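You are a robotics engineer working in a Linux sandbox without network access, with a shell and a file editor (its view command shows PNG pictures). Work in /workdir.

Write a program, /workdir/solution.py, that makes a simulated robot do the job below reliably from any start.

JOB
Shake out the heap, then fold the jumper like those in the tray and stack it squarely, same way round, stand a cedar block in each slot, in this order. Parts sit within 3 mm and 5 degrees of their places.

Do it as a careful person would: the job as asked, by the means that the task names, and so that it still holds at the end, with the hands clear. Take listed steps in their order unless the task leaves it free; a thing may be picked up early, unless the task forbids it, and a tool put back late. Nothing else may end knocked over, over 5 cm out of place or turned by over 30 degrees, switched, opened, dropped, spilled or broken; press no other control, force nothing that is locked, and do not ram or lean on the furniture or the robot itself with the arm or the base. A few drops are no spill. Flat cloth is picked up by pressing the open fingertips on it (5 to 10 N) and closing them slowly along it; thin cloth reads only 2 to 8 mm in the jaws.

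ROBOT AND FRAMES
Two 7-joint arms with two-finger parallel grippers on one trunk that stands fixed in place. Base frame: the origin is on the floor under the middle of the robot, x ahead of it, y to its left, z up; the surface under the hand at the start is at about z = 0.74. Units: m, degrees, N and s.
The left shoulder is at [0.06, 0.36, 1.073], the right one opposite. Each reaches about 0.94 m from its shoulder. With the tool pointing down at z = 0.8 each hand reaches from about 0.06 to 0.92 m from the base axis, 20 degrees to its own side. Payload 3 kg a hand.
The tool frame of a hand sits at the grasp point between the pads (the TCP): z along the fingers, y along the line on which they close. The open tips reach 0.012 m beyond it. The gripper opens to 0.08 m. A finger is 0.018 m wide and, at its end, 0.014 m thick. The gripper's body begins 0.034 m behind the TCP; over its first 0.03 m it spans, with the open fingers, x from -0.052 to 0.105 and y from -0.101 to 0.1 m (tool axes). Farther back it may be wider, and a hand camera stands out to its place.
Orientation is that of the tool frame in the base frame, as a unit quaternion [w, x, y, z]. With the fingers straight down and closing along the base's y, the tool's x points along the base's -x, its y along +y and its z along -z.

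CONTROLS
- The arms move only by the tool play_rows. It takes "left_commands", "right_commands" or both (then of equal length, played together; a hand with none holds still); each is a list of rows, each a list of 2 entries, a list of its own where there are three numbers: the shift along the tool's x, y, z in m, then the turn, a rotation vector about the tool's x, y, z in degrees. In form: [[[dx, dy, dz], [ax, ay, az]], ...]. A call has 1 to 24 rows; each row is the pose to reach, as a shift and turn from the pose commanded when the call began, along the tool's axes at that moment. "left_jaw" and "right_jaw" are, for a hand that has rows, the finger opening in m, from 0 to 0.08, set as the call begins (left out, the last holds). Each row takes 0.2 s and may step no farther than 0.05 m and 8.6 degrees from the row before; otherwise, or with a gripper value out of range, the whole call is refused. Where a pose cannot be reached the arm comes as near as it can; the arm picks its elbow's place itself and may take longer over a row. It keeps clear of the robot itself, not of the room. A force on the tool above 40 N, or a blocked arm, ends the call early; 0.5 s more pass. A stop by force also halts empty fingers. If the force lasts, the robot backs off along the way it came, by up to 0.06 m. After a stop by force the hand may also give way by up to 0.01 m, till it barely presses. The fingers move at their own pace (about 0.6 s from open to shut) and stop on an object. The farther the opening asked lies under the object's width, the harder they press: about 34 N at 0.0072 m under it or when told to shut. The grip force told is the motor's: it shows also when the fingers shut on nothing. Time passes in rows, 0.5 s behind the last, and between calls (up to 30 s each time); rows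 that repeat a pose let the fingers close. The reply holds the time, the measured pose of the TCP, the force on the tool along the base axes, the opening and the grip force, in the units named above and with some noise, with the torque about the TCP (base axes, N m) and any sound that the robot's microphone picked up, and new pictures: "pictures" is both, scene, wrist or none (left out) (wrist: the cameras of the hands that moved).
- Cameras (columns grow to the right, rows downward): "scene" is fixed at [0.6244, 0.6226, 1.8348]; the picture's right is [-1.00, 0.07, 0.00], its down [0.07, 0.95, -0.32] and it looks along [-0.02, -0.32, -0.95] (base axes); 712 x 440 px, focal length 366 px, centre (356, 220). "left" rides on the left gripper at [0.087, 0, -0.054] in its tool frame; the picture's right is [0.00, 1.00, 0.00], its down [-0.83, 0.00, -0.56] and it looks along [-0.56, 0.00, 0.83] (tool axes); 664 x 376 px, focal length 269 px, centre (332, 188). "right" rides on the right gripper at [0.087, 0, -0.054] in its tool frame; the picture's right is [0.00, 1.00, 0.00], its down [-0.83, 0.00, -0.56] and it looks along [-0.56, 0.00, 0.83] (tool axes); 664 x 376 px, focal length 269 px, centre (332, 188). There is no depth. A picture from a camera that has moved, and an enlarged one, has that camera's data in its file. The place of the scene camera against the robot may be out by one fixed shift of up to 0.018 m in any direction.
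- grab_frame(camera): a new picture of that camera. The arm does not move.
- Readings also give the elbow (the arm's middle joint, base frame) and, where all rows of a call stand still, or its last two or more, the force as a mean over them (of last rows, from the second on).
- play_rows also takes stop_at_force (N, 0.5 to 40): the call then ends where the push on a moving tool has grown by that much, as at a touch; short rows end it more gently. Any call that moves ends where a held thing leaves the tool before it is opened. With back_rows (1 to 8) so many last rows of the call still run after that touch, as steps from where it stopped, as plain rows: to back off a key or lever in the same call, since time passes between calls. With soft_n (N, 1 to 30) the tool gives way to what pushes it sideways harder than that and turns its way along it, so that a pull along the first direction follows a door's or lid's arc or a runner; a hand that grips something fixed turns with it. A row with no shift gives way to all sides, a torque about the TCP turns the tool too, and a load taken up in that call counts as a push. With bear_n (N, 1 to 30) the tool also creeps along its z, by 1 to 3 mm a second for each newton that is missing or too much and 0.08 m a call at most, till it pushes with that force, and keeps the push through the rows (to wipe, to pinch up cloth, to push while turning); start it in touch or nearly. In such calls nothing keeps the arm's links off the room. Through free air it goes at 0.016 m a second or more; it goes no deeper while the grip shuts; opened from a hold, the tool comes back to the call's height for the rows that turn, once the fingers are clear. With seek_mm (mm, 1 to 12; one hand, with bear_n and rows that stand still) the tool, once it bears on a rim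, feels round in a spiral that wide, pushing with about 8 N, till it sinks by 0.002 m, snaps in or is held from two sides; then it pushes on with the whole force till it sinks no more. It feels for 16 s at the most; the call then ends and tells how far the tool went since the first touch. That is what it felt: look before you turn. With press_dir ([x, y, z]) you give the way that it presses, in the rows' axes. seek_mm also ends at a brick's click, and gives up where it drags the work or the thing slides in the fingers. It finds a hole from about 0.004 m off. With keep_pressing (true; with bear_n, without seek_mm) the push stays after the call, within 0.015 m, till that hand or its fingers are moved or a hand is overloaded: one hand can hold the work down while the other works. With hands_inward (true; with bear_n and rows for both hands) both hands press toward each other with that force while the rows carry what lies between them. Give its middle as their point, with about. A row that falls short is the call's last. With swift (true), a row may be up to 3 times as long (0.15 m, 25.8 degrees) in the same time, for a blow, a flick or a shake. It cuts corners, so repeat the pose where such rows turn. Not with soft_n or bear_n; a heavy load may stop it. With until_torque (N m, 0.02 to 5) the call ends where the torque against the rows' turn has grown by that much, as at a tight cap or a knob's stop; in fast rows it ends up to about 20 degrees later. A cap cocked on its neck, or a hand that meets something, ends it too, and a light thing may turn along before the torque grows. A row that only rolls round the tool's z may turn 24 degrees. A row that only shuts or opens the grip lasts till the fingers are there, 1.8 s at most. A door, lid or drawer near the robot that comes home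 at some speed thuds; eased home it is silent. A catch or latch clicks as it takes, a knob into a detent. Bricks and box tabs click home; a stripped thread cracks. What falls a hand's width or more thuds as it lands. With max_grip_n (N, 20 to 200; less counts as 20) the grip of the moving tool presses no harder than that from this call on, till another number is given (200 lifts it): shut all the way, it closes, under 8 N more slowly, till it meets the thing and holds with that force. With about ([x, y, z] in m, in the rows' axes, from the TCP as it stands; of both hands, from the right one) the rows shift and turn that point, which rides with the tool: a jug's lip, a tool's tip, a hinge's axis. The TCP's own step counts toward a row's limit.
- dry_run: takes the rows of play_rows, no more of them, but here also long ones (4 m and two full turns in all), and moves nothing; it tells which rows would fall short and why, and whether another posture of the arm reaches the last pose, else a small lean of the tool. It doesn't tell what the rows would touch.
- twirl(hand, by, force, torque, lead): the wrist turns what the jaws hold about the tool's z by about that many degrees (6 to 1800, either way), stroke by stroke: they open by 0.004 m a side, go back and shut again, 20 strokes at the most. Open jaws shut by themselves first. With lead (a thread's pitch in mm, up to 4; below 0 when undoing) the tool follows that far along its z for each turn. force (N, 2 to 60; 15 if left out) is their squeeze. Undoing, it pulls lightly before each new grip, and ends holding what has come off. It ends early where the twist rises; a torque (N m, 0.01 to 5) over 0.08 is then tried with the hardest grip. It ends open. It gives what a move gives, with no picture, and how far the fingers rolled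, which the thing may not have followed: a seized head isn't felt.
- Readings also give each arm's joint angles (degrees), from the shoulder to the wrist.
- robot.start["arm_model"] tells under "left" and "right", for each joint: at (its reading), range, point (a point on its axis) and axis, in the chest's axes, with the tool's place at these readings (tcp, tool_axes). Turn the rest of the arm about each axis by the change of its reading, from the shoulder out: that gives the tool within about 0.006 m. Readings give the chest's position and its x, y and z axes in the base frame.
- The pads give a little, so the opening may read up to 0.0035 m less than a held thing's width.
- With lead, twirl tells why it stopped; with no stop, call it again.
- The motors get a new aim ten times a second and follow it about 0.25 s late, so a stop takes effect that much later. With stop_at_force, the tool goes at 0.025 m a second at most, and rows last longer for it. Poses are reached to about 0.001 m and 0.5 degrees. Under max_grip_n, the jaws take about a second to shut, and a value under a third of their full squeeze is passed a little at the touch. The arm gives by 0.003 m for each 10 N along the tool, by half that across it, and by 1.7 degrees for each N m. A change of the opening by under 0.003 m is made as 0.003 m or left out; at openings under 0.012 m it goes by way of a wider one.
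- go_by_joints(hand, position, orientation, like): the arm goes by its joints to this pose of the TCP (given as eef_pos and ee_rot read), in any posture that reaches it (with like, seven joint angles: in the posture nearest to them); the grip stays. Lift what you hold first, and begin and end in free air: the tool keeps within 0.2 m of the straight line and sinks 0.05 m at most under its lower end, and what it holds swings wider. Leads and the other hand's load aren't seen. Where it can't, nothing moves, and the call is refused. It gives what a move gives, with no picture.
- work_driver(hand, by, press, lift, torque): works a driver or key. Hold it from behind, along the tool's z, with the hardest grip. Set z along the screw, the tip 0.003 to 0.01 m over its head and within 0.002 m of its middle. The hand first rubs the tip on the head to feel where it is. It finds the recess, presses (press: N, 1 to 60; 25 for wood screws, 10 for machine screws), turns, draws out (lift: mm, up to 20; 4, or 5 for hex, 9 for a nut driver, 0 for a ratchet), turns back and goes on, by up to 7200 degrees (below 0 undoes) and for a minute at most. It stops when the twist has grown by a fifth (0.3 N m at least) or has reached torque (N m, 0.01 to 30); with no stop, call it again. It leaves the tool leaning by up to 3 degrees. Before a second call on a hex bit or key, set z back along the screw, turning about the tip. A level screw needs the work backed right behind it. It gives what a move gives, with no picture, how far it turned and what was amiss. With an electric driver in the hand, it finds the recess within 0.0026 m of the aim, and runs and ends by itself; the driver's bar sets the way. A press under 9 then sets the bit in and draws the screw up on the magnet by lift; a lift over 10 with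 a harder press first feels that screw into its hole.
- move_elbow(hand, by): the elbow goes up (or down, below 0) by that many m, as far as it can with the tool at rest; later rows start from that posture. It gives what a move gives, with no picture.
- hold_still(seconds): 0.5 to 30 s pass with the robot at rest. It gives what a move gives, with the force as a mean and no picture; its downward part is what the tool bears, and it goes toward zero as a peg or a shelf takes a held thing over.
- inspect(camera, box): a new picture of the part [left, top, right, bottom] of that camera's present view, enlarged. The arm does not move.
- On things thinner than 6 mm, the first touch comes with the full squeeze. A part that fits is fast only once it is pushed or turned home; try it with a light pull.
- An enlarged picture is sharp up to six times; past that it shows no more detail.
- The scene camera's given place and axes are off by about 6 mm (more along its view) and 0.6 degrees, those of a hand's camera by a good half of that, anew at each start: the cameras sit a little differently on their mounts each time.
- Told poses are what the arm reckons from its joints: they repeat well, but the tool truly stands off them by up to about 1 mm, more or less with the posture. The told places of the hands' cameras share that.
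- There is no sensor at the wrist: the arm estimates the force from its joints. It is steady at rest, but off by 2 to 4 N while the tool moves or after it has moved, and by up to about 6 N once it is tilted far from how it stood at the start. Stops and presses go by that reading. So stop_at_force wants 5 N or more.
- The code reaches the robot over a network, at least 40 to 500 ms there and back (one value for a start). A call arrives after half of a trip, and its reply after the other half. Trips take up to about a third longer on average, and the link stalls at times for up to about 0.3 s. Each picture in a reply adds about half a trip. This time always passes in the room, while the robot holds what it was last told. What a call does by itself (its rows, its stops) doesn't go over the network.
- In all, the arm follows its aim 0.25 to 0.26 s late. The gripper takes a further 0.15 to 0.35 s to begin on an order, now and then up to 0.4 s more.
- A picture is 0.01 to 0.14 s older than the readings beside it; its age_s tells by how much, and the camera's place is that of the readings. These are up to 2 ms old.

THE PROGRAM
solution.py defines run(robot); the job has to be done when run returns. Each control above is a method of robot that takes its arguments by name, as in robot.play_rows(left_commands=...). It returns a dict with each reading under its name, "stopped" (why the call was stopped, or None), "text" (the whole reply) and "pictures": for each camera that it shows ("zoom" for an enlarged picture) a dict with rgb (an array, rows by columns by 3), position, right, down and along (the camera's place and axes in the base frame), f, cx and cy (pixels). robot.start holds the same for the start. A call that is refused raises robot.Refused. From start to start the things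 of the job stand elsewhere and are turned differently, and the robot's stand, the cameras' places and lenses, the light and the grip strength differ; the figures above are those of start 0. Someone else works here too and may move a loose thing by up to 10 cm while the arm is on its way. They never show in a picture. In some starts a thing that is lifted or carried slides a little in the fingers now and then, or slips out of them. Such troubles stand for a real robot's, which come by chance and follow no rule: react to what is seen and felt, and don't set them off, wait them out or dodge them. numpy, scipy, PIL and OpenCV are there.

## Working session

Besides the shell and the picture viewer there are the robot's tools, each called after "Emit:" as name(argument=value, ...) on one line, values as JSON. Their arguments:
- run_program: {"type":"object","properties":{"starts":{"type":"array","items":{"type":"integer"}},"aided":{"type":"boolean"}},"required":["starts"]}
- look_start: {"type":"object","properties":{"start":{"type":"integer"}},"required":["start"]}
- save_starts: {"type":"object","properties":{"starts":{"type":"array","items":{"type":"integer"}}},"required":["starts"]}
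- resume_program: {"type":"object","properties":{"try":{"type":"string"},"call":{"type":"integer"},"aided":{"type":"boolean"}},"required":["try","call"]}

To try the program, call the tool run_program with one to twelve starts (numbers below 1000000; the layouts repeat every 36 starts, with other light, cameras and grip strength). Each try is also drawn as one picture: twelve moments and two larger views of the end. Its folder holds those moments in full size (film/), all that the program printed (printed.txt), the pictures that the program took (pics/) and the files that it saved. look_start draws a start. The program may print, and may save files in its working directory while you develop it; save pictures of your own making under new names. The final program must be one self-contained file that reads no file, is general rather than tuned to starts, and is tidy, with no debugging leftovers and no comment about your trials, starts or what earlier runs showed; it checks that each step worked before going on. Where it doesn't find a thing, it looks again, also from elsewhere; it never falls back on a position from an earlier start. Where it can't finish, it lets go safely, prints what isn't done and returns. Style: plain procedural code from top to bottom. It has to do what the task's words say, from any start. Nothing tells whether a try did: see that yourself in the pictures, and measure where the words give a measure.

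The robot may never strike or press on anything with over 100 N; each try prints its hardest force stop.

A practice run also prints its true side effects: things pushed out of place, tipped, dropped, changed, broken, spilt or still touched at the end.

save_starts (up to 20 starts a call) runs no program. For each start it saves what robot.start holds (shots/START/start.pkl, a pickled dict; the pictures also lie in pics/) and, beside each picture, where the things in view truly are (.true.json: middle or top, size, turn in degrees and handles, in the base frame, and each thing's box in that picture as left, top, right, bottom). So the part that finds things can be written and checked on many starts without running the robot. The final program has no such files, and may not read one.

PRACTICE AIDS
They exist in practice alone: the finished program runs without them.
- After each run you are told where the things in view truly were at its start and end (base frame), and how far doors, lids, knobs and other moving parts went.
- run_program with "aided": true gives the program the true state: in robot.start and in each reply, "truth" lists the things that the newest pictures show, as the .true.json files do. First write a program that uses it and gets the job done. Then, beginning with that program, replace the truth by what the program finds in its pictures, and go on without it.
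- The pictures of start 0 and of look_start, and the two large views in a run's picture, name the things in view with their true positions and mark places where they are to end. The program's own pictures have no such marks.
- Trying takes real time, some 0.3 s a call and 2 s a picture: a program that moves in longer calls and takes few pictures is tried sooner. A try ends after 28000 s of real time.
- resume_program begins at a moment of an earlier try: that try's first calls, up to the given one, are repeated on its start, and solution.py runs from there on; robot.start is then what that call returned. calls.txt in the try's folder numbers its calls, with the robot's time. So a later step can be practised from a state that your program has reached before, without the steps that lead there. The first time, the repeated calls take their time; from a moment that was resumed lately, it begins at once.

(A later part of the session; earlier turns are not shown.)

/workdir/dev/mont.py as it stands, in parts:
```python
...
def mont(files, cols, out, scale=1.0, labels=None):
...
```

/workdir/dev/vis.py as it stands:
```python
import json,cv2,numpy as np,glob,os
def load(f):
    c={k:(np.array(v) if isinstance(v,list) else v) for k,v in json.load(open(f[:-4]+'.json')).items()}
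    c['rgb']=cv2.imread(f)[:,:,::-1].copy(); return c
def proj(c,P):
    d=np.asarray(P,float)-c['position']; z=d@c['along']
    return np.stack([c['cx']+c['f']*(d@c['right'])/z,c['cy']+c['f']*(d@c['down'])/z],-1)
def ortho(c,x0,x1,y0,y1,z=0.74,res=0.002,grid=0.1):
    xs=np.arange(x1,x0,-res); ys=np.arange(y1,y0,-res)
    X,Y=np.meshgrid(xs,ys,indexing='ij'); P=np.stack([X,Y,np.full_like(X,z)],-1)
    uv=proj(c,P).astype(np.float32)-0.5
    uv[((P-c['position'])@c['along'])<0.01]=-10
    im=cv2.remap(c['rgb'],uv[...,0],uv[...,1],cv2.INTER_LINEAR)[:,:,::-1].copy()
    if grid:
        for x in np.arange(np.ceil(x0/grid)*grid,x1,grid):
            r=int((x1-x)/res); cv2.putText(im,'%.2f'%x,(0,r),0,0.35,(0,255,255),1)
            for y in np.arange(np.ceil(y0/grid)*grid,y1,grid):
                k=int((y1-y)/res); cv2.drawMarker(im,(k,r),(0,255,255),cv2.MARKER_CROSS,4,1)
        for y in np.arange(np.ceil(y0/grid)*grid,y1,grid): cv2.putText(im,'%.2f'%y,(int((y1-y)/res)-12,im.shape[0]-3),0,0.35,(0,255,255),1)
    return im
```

View /workdir/view/a.png

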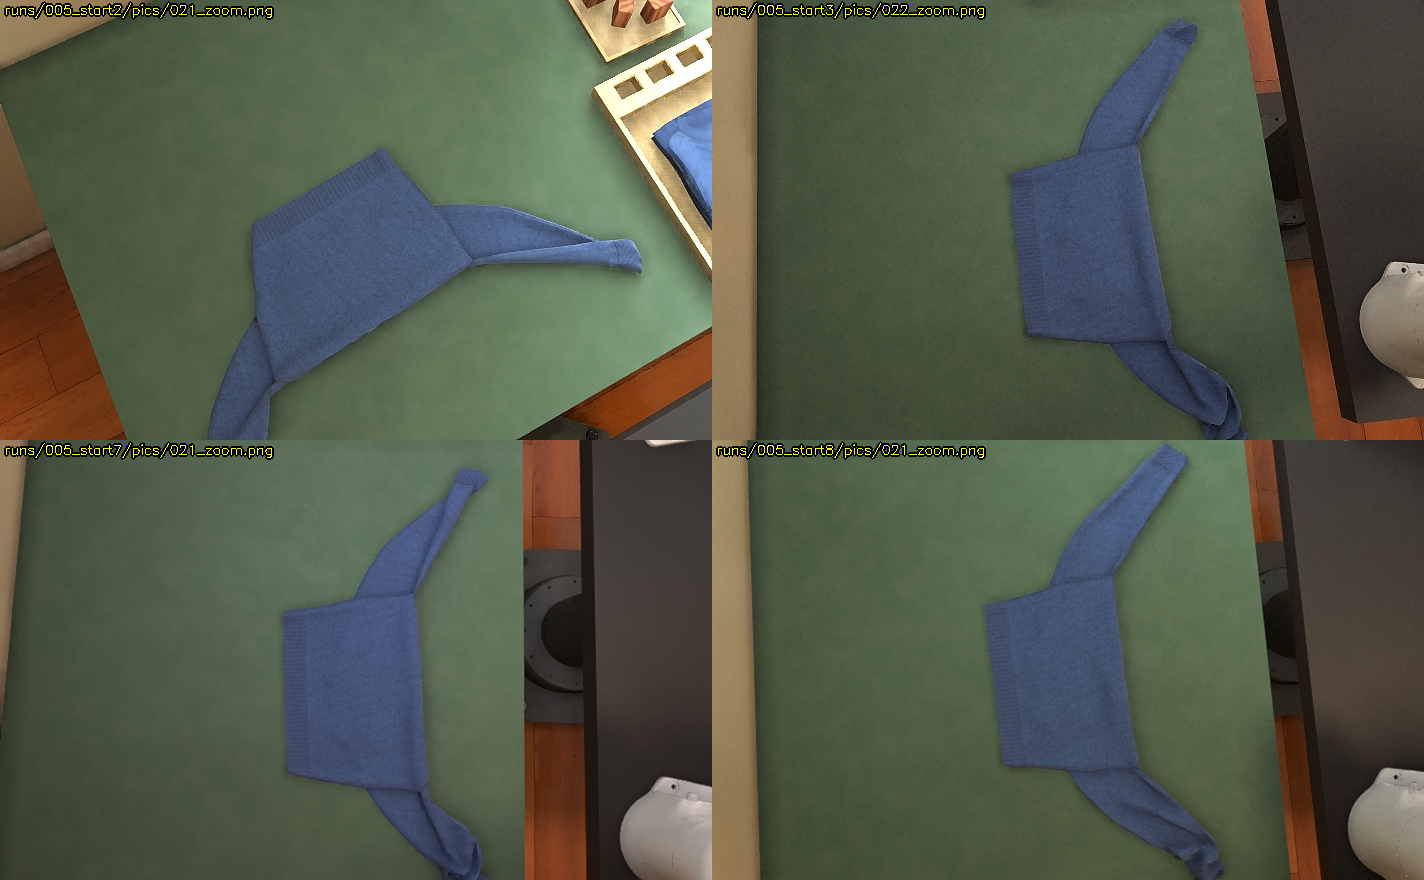

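```bash
cd /workdir; ls runs/005_start8/pics/*.png | xargs -n1 basename | tr '\n' ' '; python3 - <<'E'
import sys; sys.path.insert(0,'dev')
from vis import *; from mont import mont
d='runs/005_start8/pics/'
fs=sorted(glob.glob(d+'*.png'))
c=load(fs[-1])
o=ortho(c,0.25,0.75,-0.35,0.5,res=0.00125,grid=0.05)
mont([f for f in fs if '_left' in f or '_right' in f][-9:]+[o,fs[-1]]+sorted(glob.glob('runs/005_start8/film/*'))[8:9],3,'view/a.png',0.9)
E
```

```text
000_left.png 000_right.png 000_scene.png 005_left.png 008_scene.png 009_left.png 009_scene.png 010_right.png 015_right.png 016_left.png 016_right.png 016_scene.png 017_left.png 017_right.png 017_scene.png 018_left.png 018_right.png 018_scene.png 020_scene.png 021_zoom.png 
```

View /workdir/view/a.png

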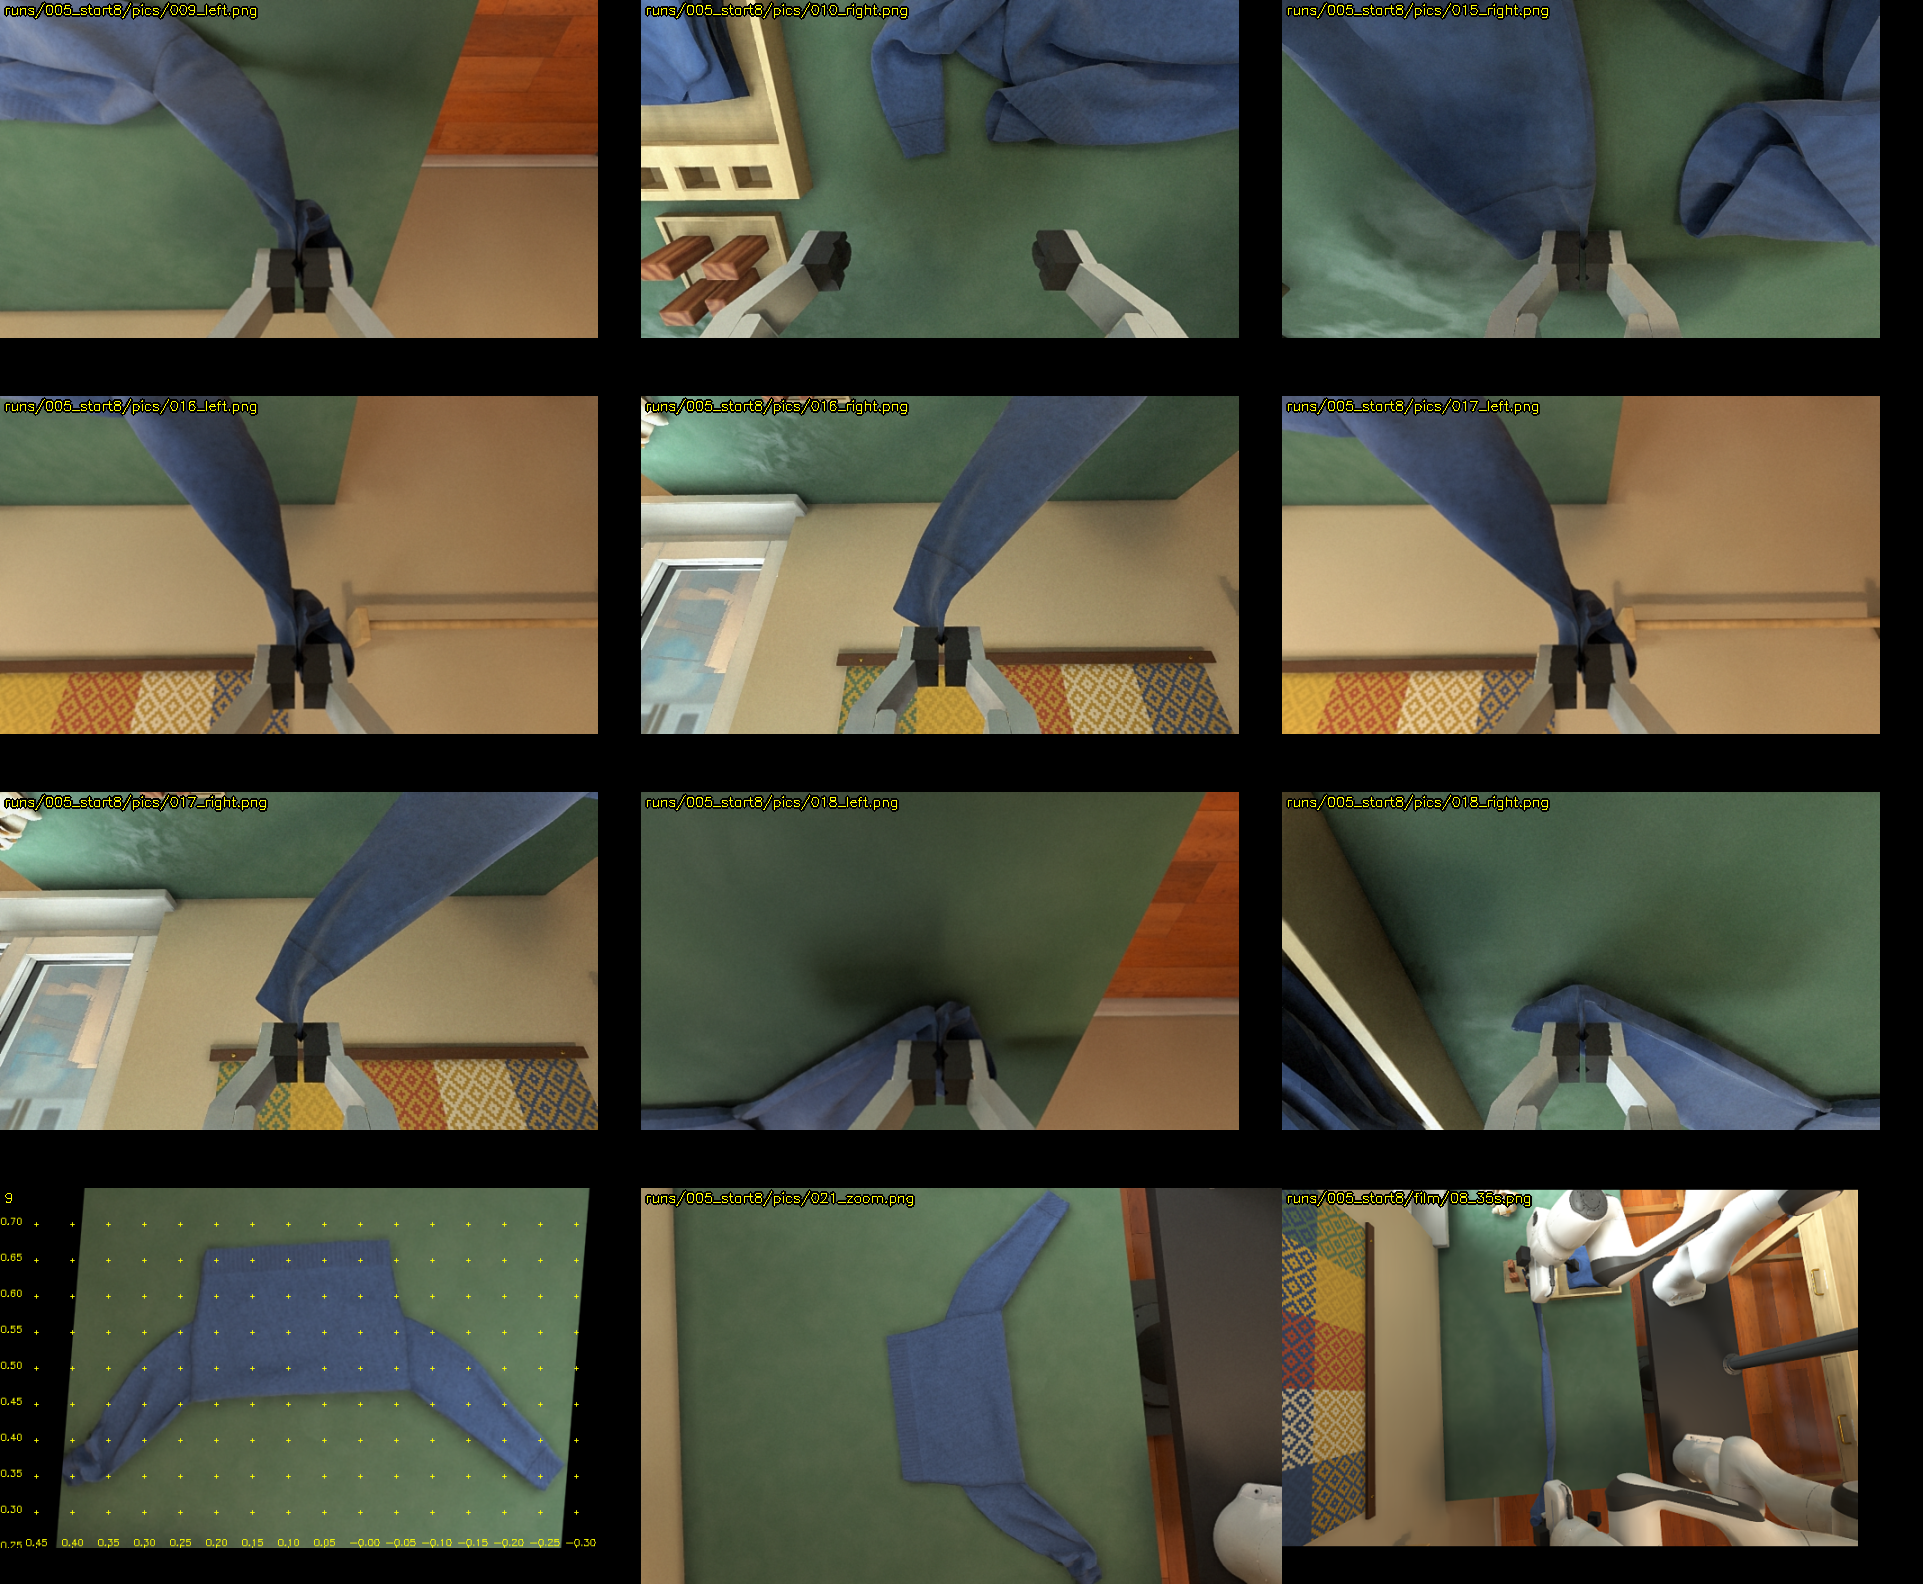

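```bash
cd /workdir; python3 - <<'E'
import sys; sys.path.insert(0,'dev')
from vis import *; from mont import mont
ims=[]
for s,n,P in [(2,'017',[0.6,0.08,1.0]),(2,'009',[0.5,0.05,0.75]),(7,'009',[0.5,0.1,0.75]),(8,'009',[0.5,0.05,0.75])]:
    f=sorted(glob.glob(f'runs/005_start{s}/pics/{n}_scene.png'))[0]
    c=load(f); u,v=proj(c,P).astype(int); k=int(c['f']*0.3)
    im=cv2.imread(f)[max(0,v-k):v+k,max(0,u-k):u+k]
    ims.append(cv2.resize(np.clip(im*1.5,0,255).astype(np.uint8),(500,500),interpolation=cv2.INTER_CUBIC))
mont(ims,4,'view/a.png',0.8)
E
```

```text
(no output)
```

View /workdir/view/a.png

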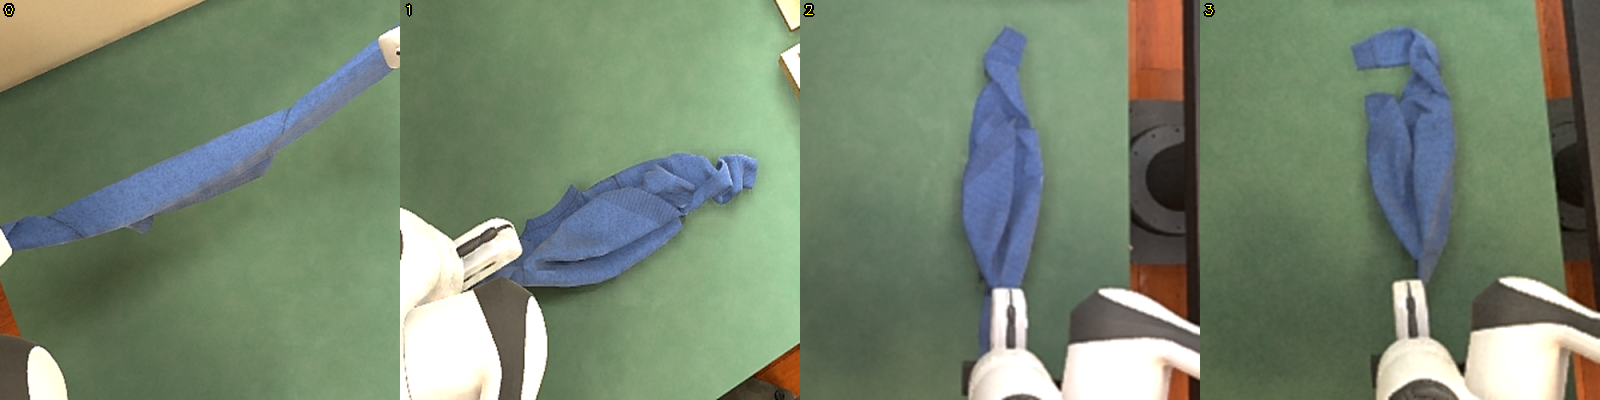

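```bash
cd /workdir; python3 - <<'E'
import sys,json,pickle; sys.path.insert(0,'dev')
from vis import *
rows=[]
for s in range(36):
    d=pickle.load(open(f'shots/{s}/start.pkl','rb'))
    for cam in ['scene','left','right']:
        c=d['pictures'][cam]; T=json.load(open(f'shots/{s}/pics/000_{cam}.true.json'))['things']
        im=cv2.GaussianBlur(c['rgb'].astype(np.float32),(0,0),1.0)
        def at(P,k=3):
            u,v=proj(c,P).astype(int)
            if 5<u<im.shape[1]-5 and 5<v<im.shape[0]-5: return np.median(im[v-k:v+k+1,u-k:u+k+1].reshape(-1,3),0)
        for t in T:
            if t['name']=='blue jumper' and 'box' in t:
                p=at(np.array(t['centre'])+[0,0,0.03]); q=at(np.array(t['centre'])+[-0.18,0,-0.026])
                if p is not None and q is not None: rows.append((s,cam,p,q))
for s,cam,p,q in rows[::2]:
    print(s,cam,p.round(),q.round(),'%.2f %.2f | %.2f %.2f'%(np.log(p[2]/p[1]),np.log(q[2]/q[1]),np.log(p[0]/p[1]),np.log(q[0]/q[1])))
E
```

```text
0 scene [50. 61. 81.] [71. 85. 65.] 0.30 -0.27 | -0.19 -0.18
1 scene [55. 67. 90.] [55. 65. 45.] 0.29 -0.37 | -0.21 -0.17
2 scene [50. 60. 78.] [197. 184. 164.] 0.27 -0.11 | -0.18 0.07
3 scene [44. 51. 68.] [49. 56. 39.] 0.29 -0.37 | -0.14 -0.13
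4 scene [38. 47. 64.] [39. 48. 34.] 0.31 -0.32 | -0.22 -0.21
5 scene [48. 57. 78.] [64. 72. 52.] 0.32 -0.32 | -0.16 -0.11
6 scene [45. 54. 73.] [45. 55. 41.] 0.30 -0.29 | -0.20 -0.20
7 scene [45. 54. 77.] [72. 82. 64.] 0.35 -0.26 | -0.17 -0.14
8 scene [47. 55. 73.] [39. 44. 28.] 0.27 -0.44 | -0.17 -0.11
9 scene [31. 37. 47.] [39. 48. 31.] 0.22 -0.44 | -0.20 -0.20
10 scene [43. 48. 62.] [58. 65. 47.] 0.26 -0.33 | -0.11 -0.11
11 scene [40. 47. 65.] [50. 57. 41.] 0.33 -0.32 | -0.16 -0.12
12 scene [38. 45. 60.] [47. 55. 40.] 0.27 -0.32 | -0.18 -0.16
13 left [52. 62. 86.] [69. 80. 58.] 0.32 -0.32 | -0.18 -0.16
14 left [51. 65. 95.] [55. 71. 55.] 0.37 -0.26 | -0.24 -0.26
15 left [ 58.  73. 105.] [67. 84. 64.] 0.36 -0.27 | -0.24 -0.22
16 left [48. 54. 61.] [53. 64. 50.] 0.12 -0.26 | -0.12 -0.19
17 left [ 64.  79. 110.] [72. 88. 63.] 0.33 -0.34 | -0.22 -0.20
18 left [56. 65. 88.] [62. 75. 58.] 0.29 -0.25 | -0.16 -0.19
19 left [49. 59. 79.] [56. 64. 46.] 0.29 -0.32 | -0.20 -0.14
20 left [52. 62. 88.] [48. 58. 44.] 0.35 -0.27 | -0.18 -0.19
21 left [42. 55. 82.] [58. 69. 50.] 0.39 -0.31 | -0.27 -0.17
22 left [44. 60. 87.] [36. 47. 31.] 0.37 -0.40 | -0.32 -0.27
23 left [45. 45. 45.] [74. 93. 78.] -0.01 -0.18 | -0.01 -0.23
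24 left [ 60.  80. 121.] [68. 88. 69.] 0.42 -0.24 | -0.29 -0.26
25 left [39. 47. 61.] [50. 57. 38.] 0.27 -0.41 | -0.17 -0.13
26 left [48. 62. 95.] [60. 79. 64.] 0.42 -0.21 | -0.25 -0.27
27 left [55. 67. 95.] [56. 72. 58.] 0.36 -0.21 | -0.20 -0.24
28 left [53. 62. 81.] [42. 47. 32.] 0.26 -0.39 | -0.16 -0.12
29 left [46. 52. 68.] [52. 62. 44.] 0.26 -0.35 | -0.14 -0.16
30 left [48. 56. 77.] [41. 43. 27.] 0.32 -0.47 | -0.17 -0.07
31 left [ 65.  78. 105.] [74. 90. 68.] 0.30 -0.27 | -0.17 -0.19
32 left [37. 49. 71.] [46. 57. 40.] 0.38 -0.35 | -0.28 -0.21
33 left [45. 57. 79.] [58. 73. 51.] 0.33 -0.35 | -0.25 -0.23
34 left [ 64.  87. 132.] [70. 95. 76.] 0.43 -0.23 | -0.31 -0.31
35 left [ 71.  84. 111.] [70. 82. 62.] 0.27 -0.28 | -0.18 -0.17
```

```bash
cd /workdir; python3 - <<'E'
import sys,pickle; sys.path.insert(0,'dev')
from vis import *; from mont import mont
a=ortho(load('runs/003_start3/pics/010_right.png'),0.49,0.63,-0.51,-0.21,z=0.77,res=0.0004,grid=0.02)
b=ortho(load('runs/003_start3/pics/007_zoom.png'),0.25,0.63,-0.51,-0.21,z=0.77,res=0.0006,grid=0.02)
c=ortho(load('runs/003_start3/pics/004_zoom.png'),0.49,0.63,-0.51,-0.21,z=0.77,res=0.0004,grid=0.02)
M=np.zeros((700,1260,3),np.uint8); M[:a.shape[0],:a.shape[1]]=a; M[350:350+c.shape[0],:c.shape[1]]=c[:350]; M[:b.shape[0],755:755+b.shape[1]]=b
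cv2.imwrite('view/a.png',M)
print([ (pickle.load(open(f'shots/{s}/start.pkl','rb'))['pictures']['left']['f'],pickle.load(open(f'shots/{s}/start.pkl','rb'))['pictures']['right']['f']) for s in range(0,36,3)])
E
```

```text
[(269.3, 269.3), (269.3, 269.3), (269.3, 269.3), (269.3, 269.3), (269.3, 269.3), (269.3, 269.3), (269.3, 269.3), (269.3, 269.3), (269.3, 269.3), (269.3, 269.3), (269.3, 269.3), (269.3, 269.3)]
```

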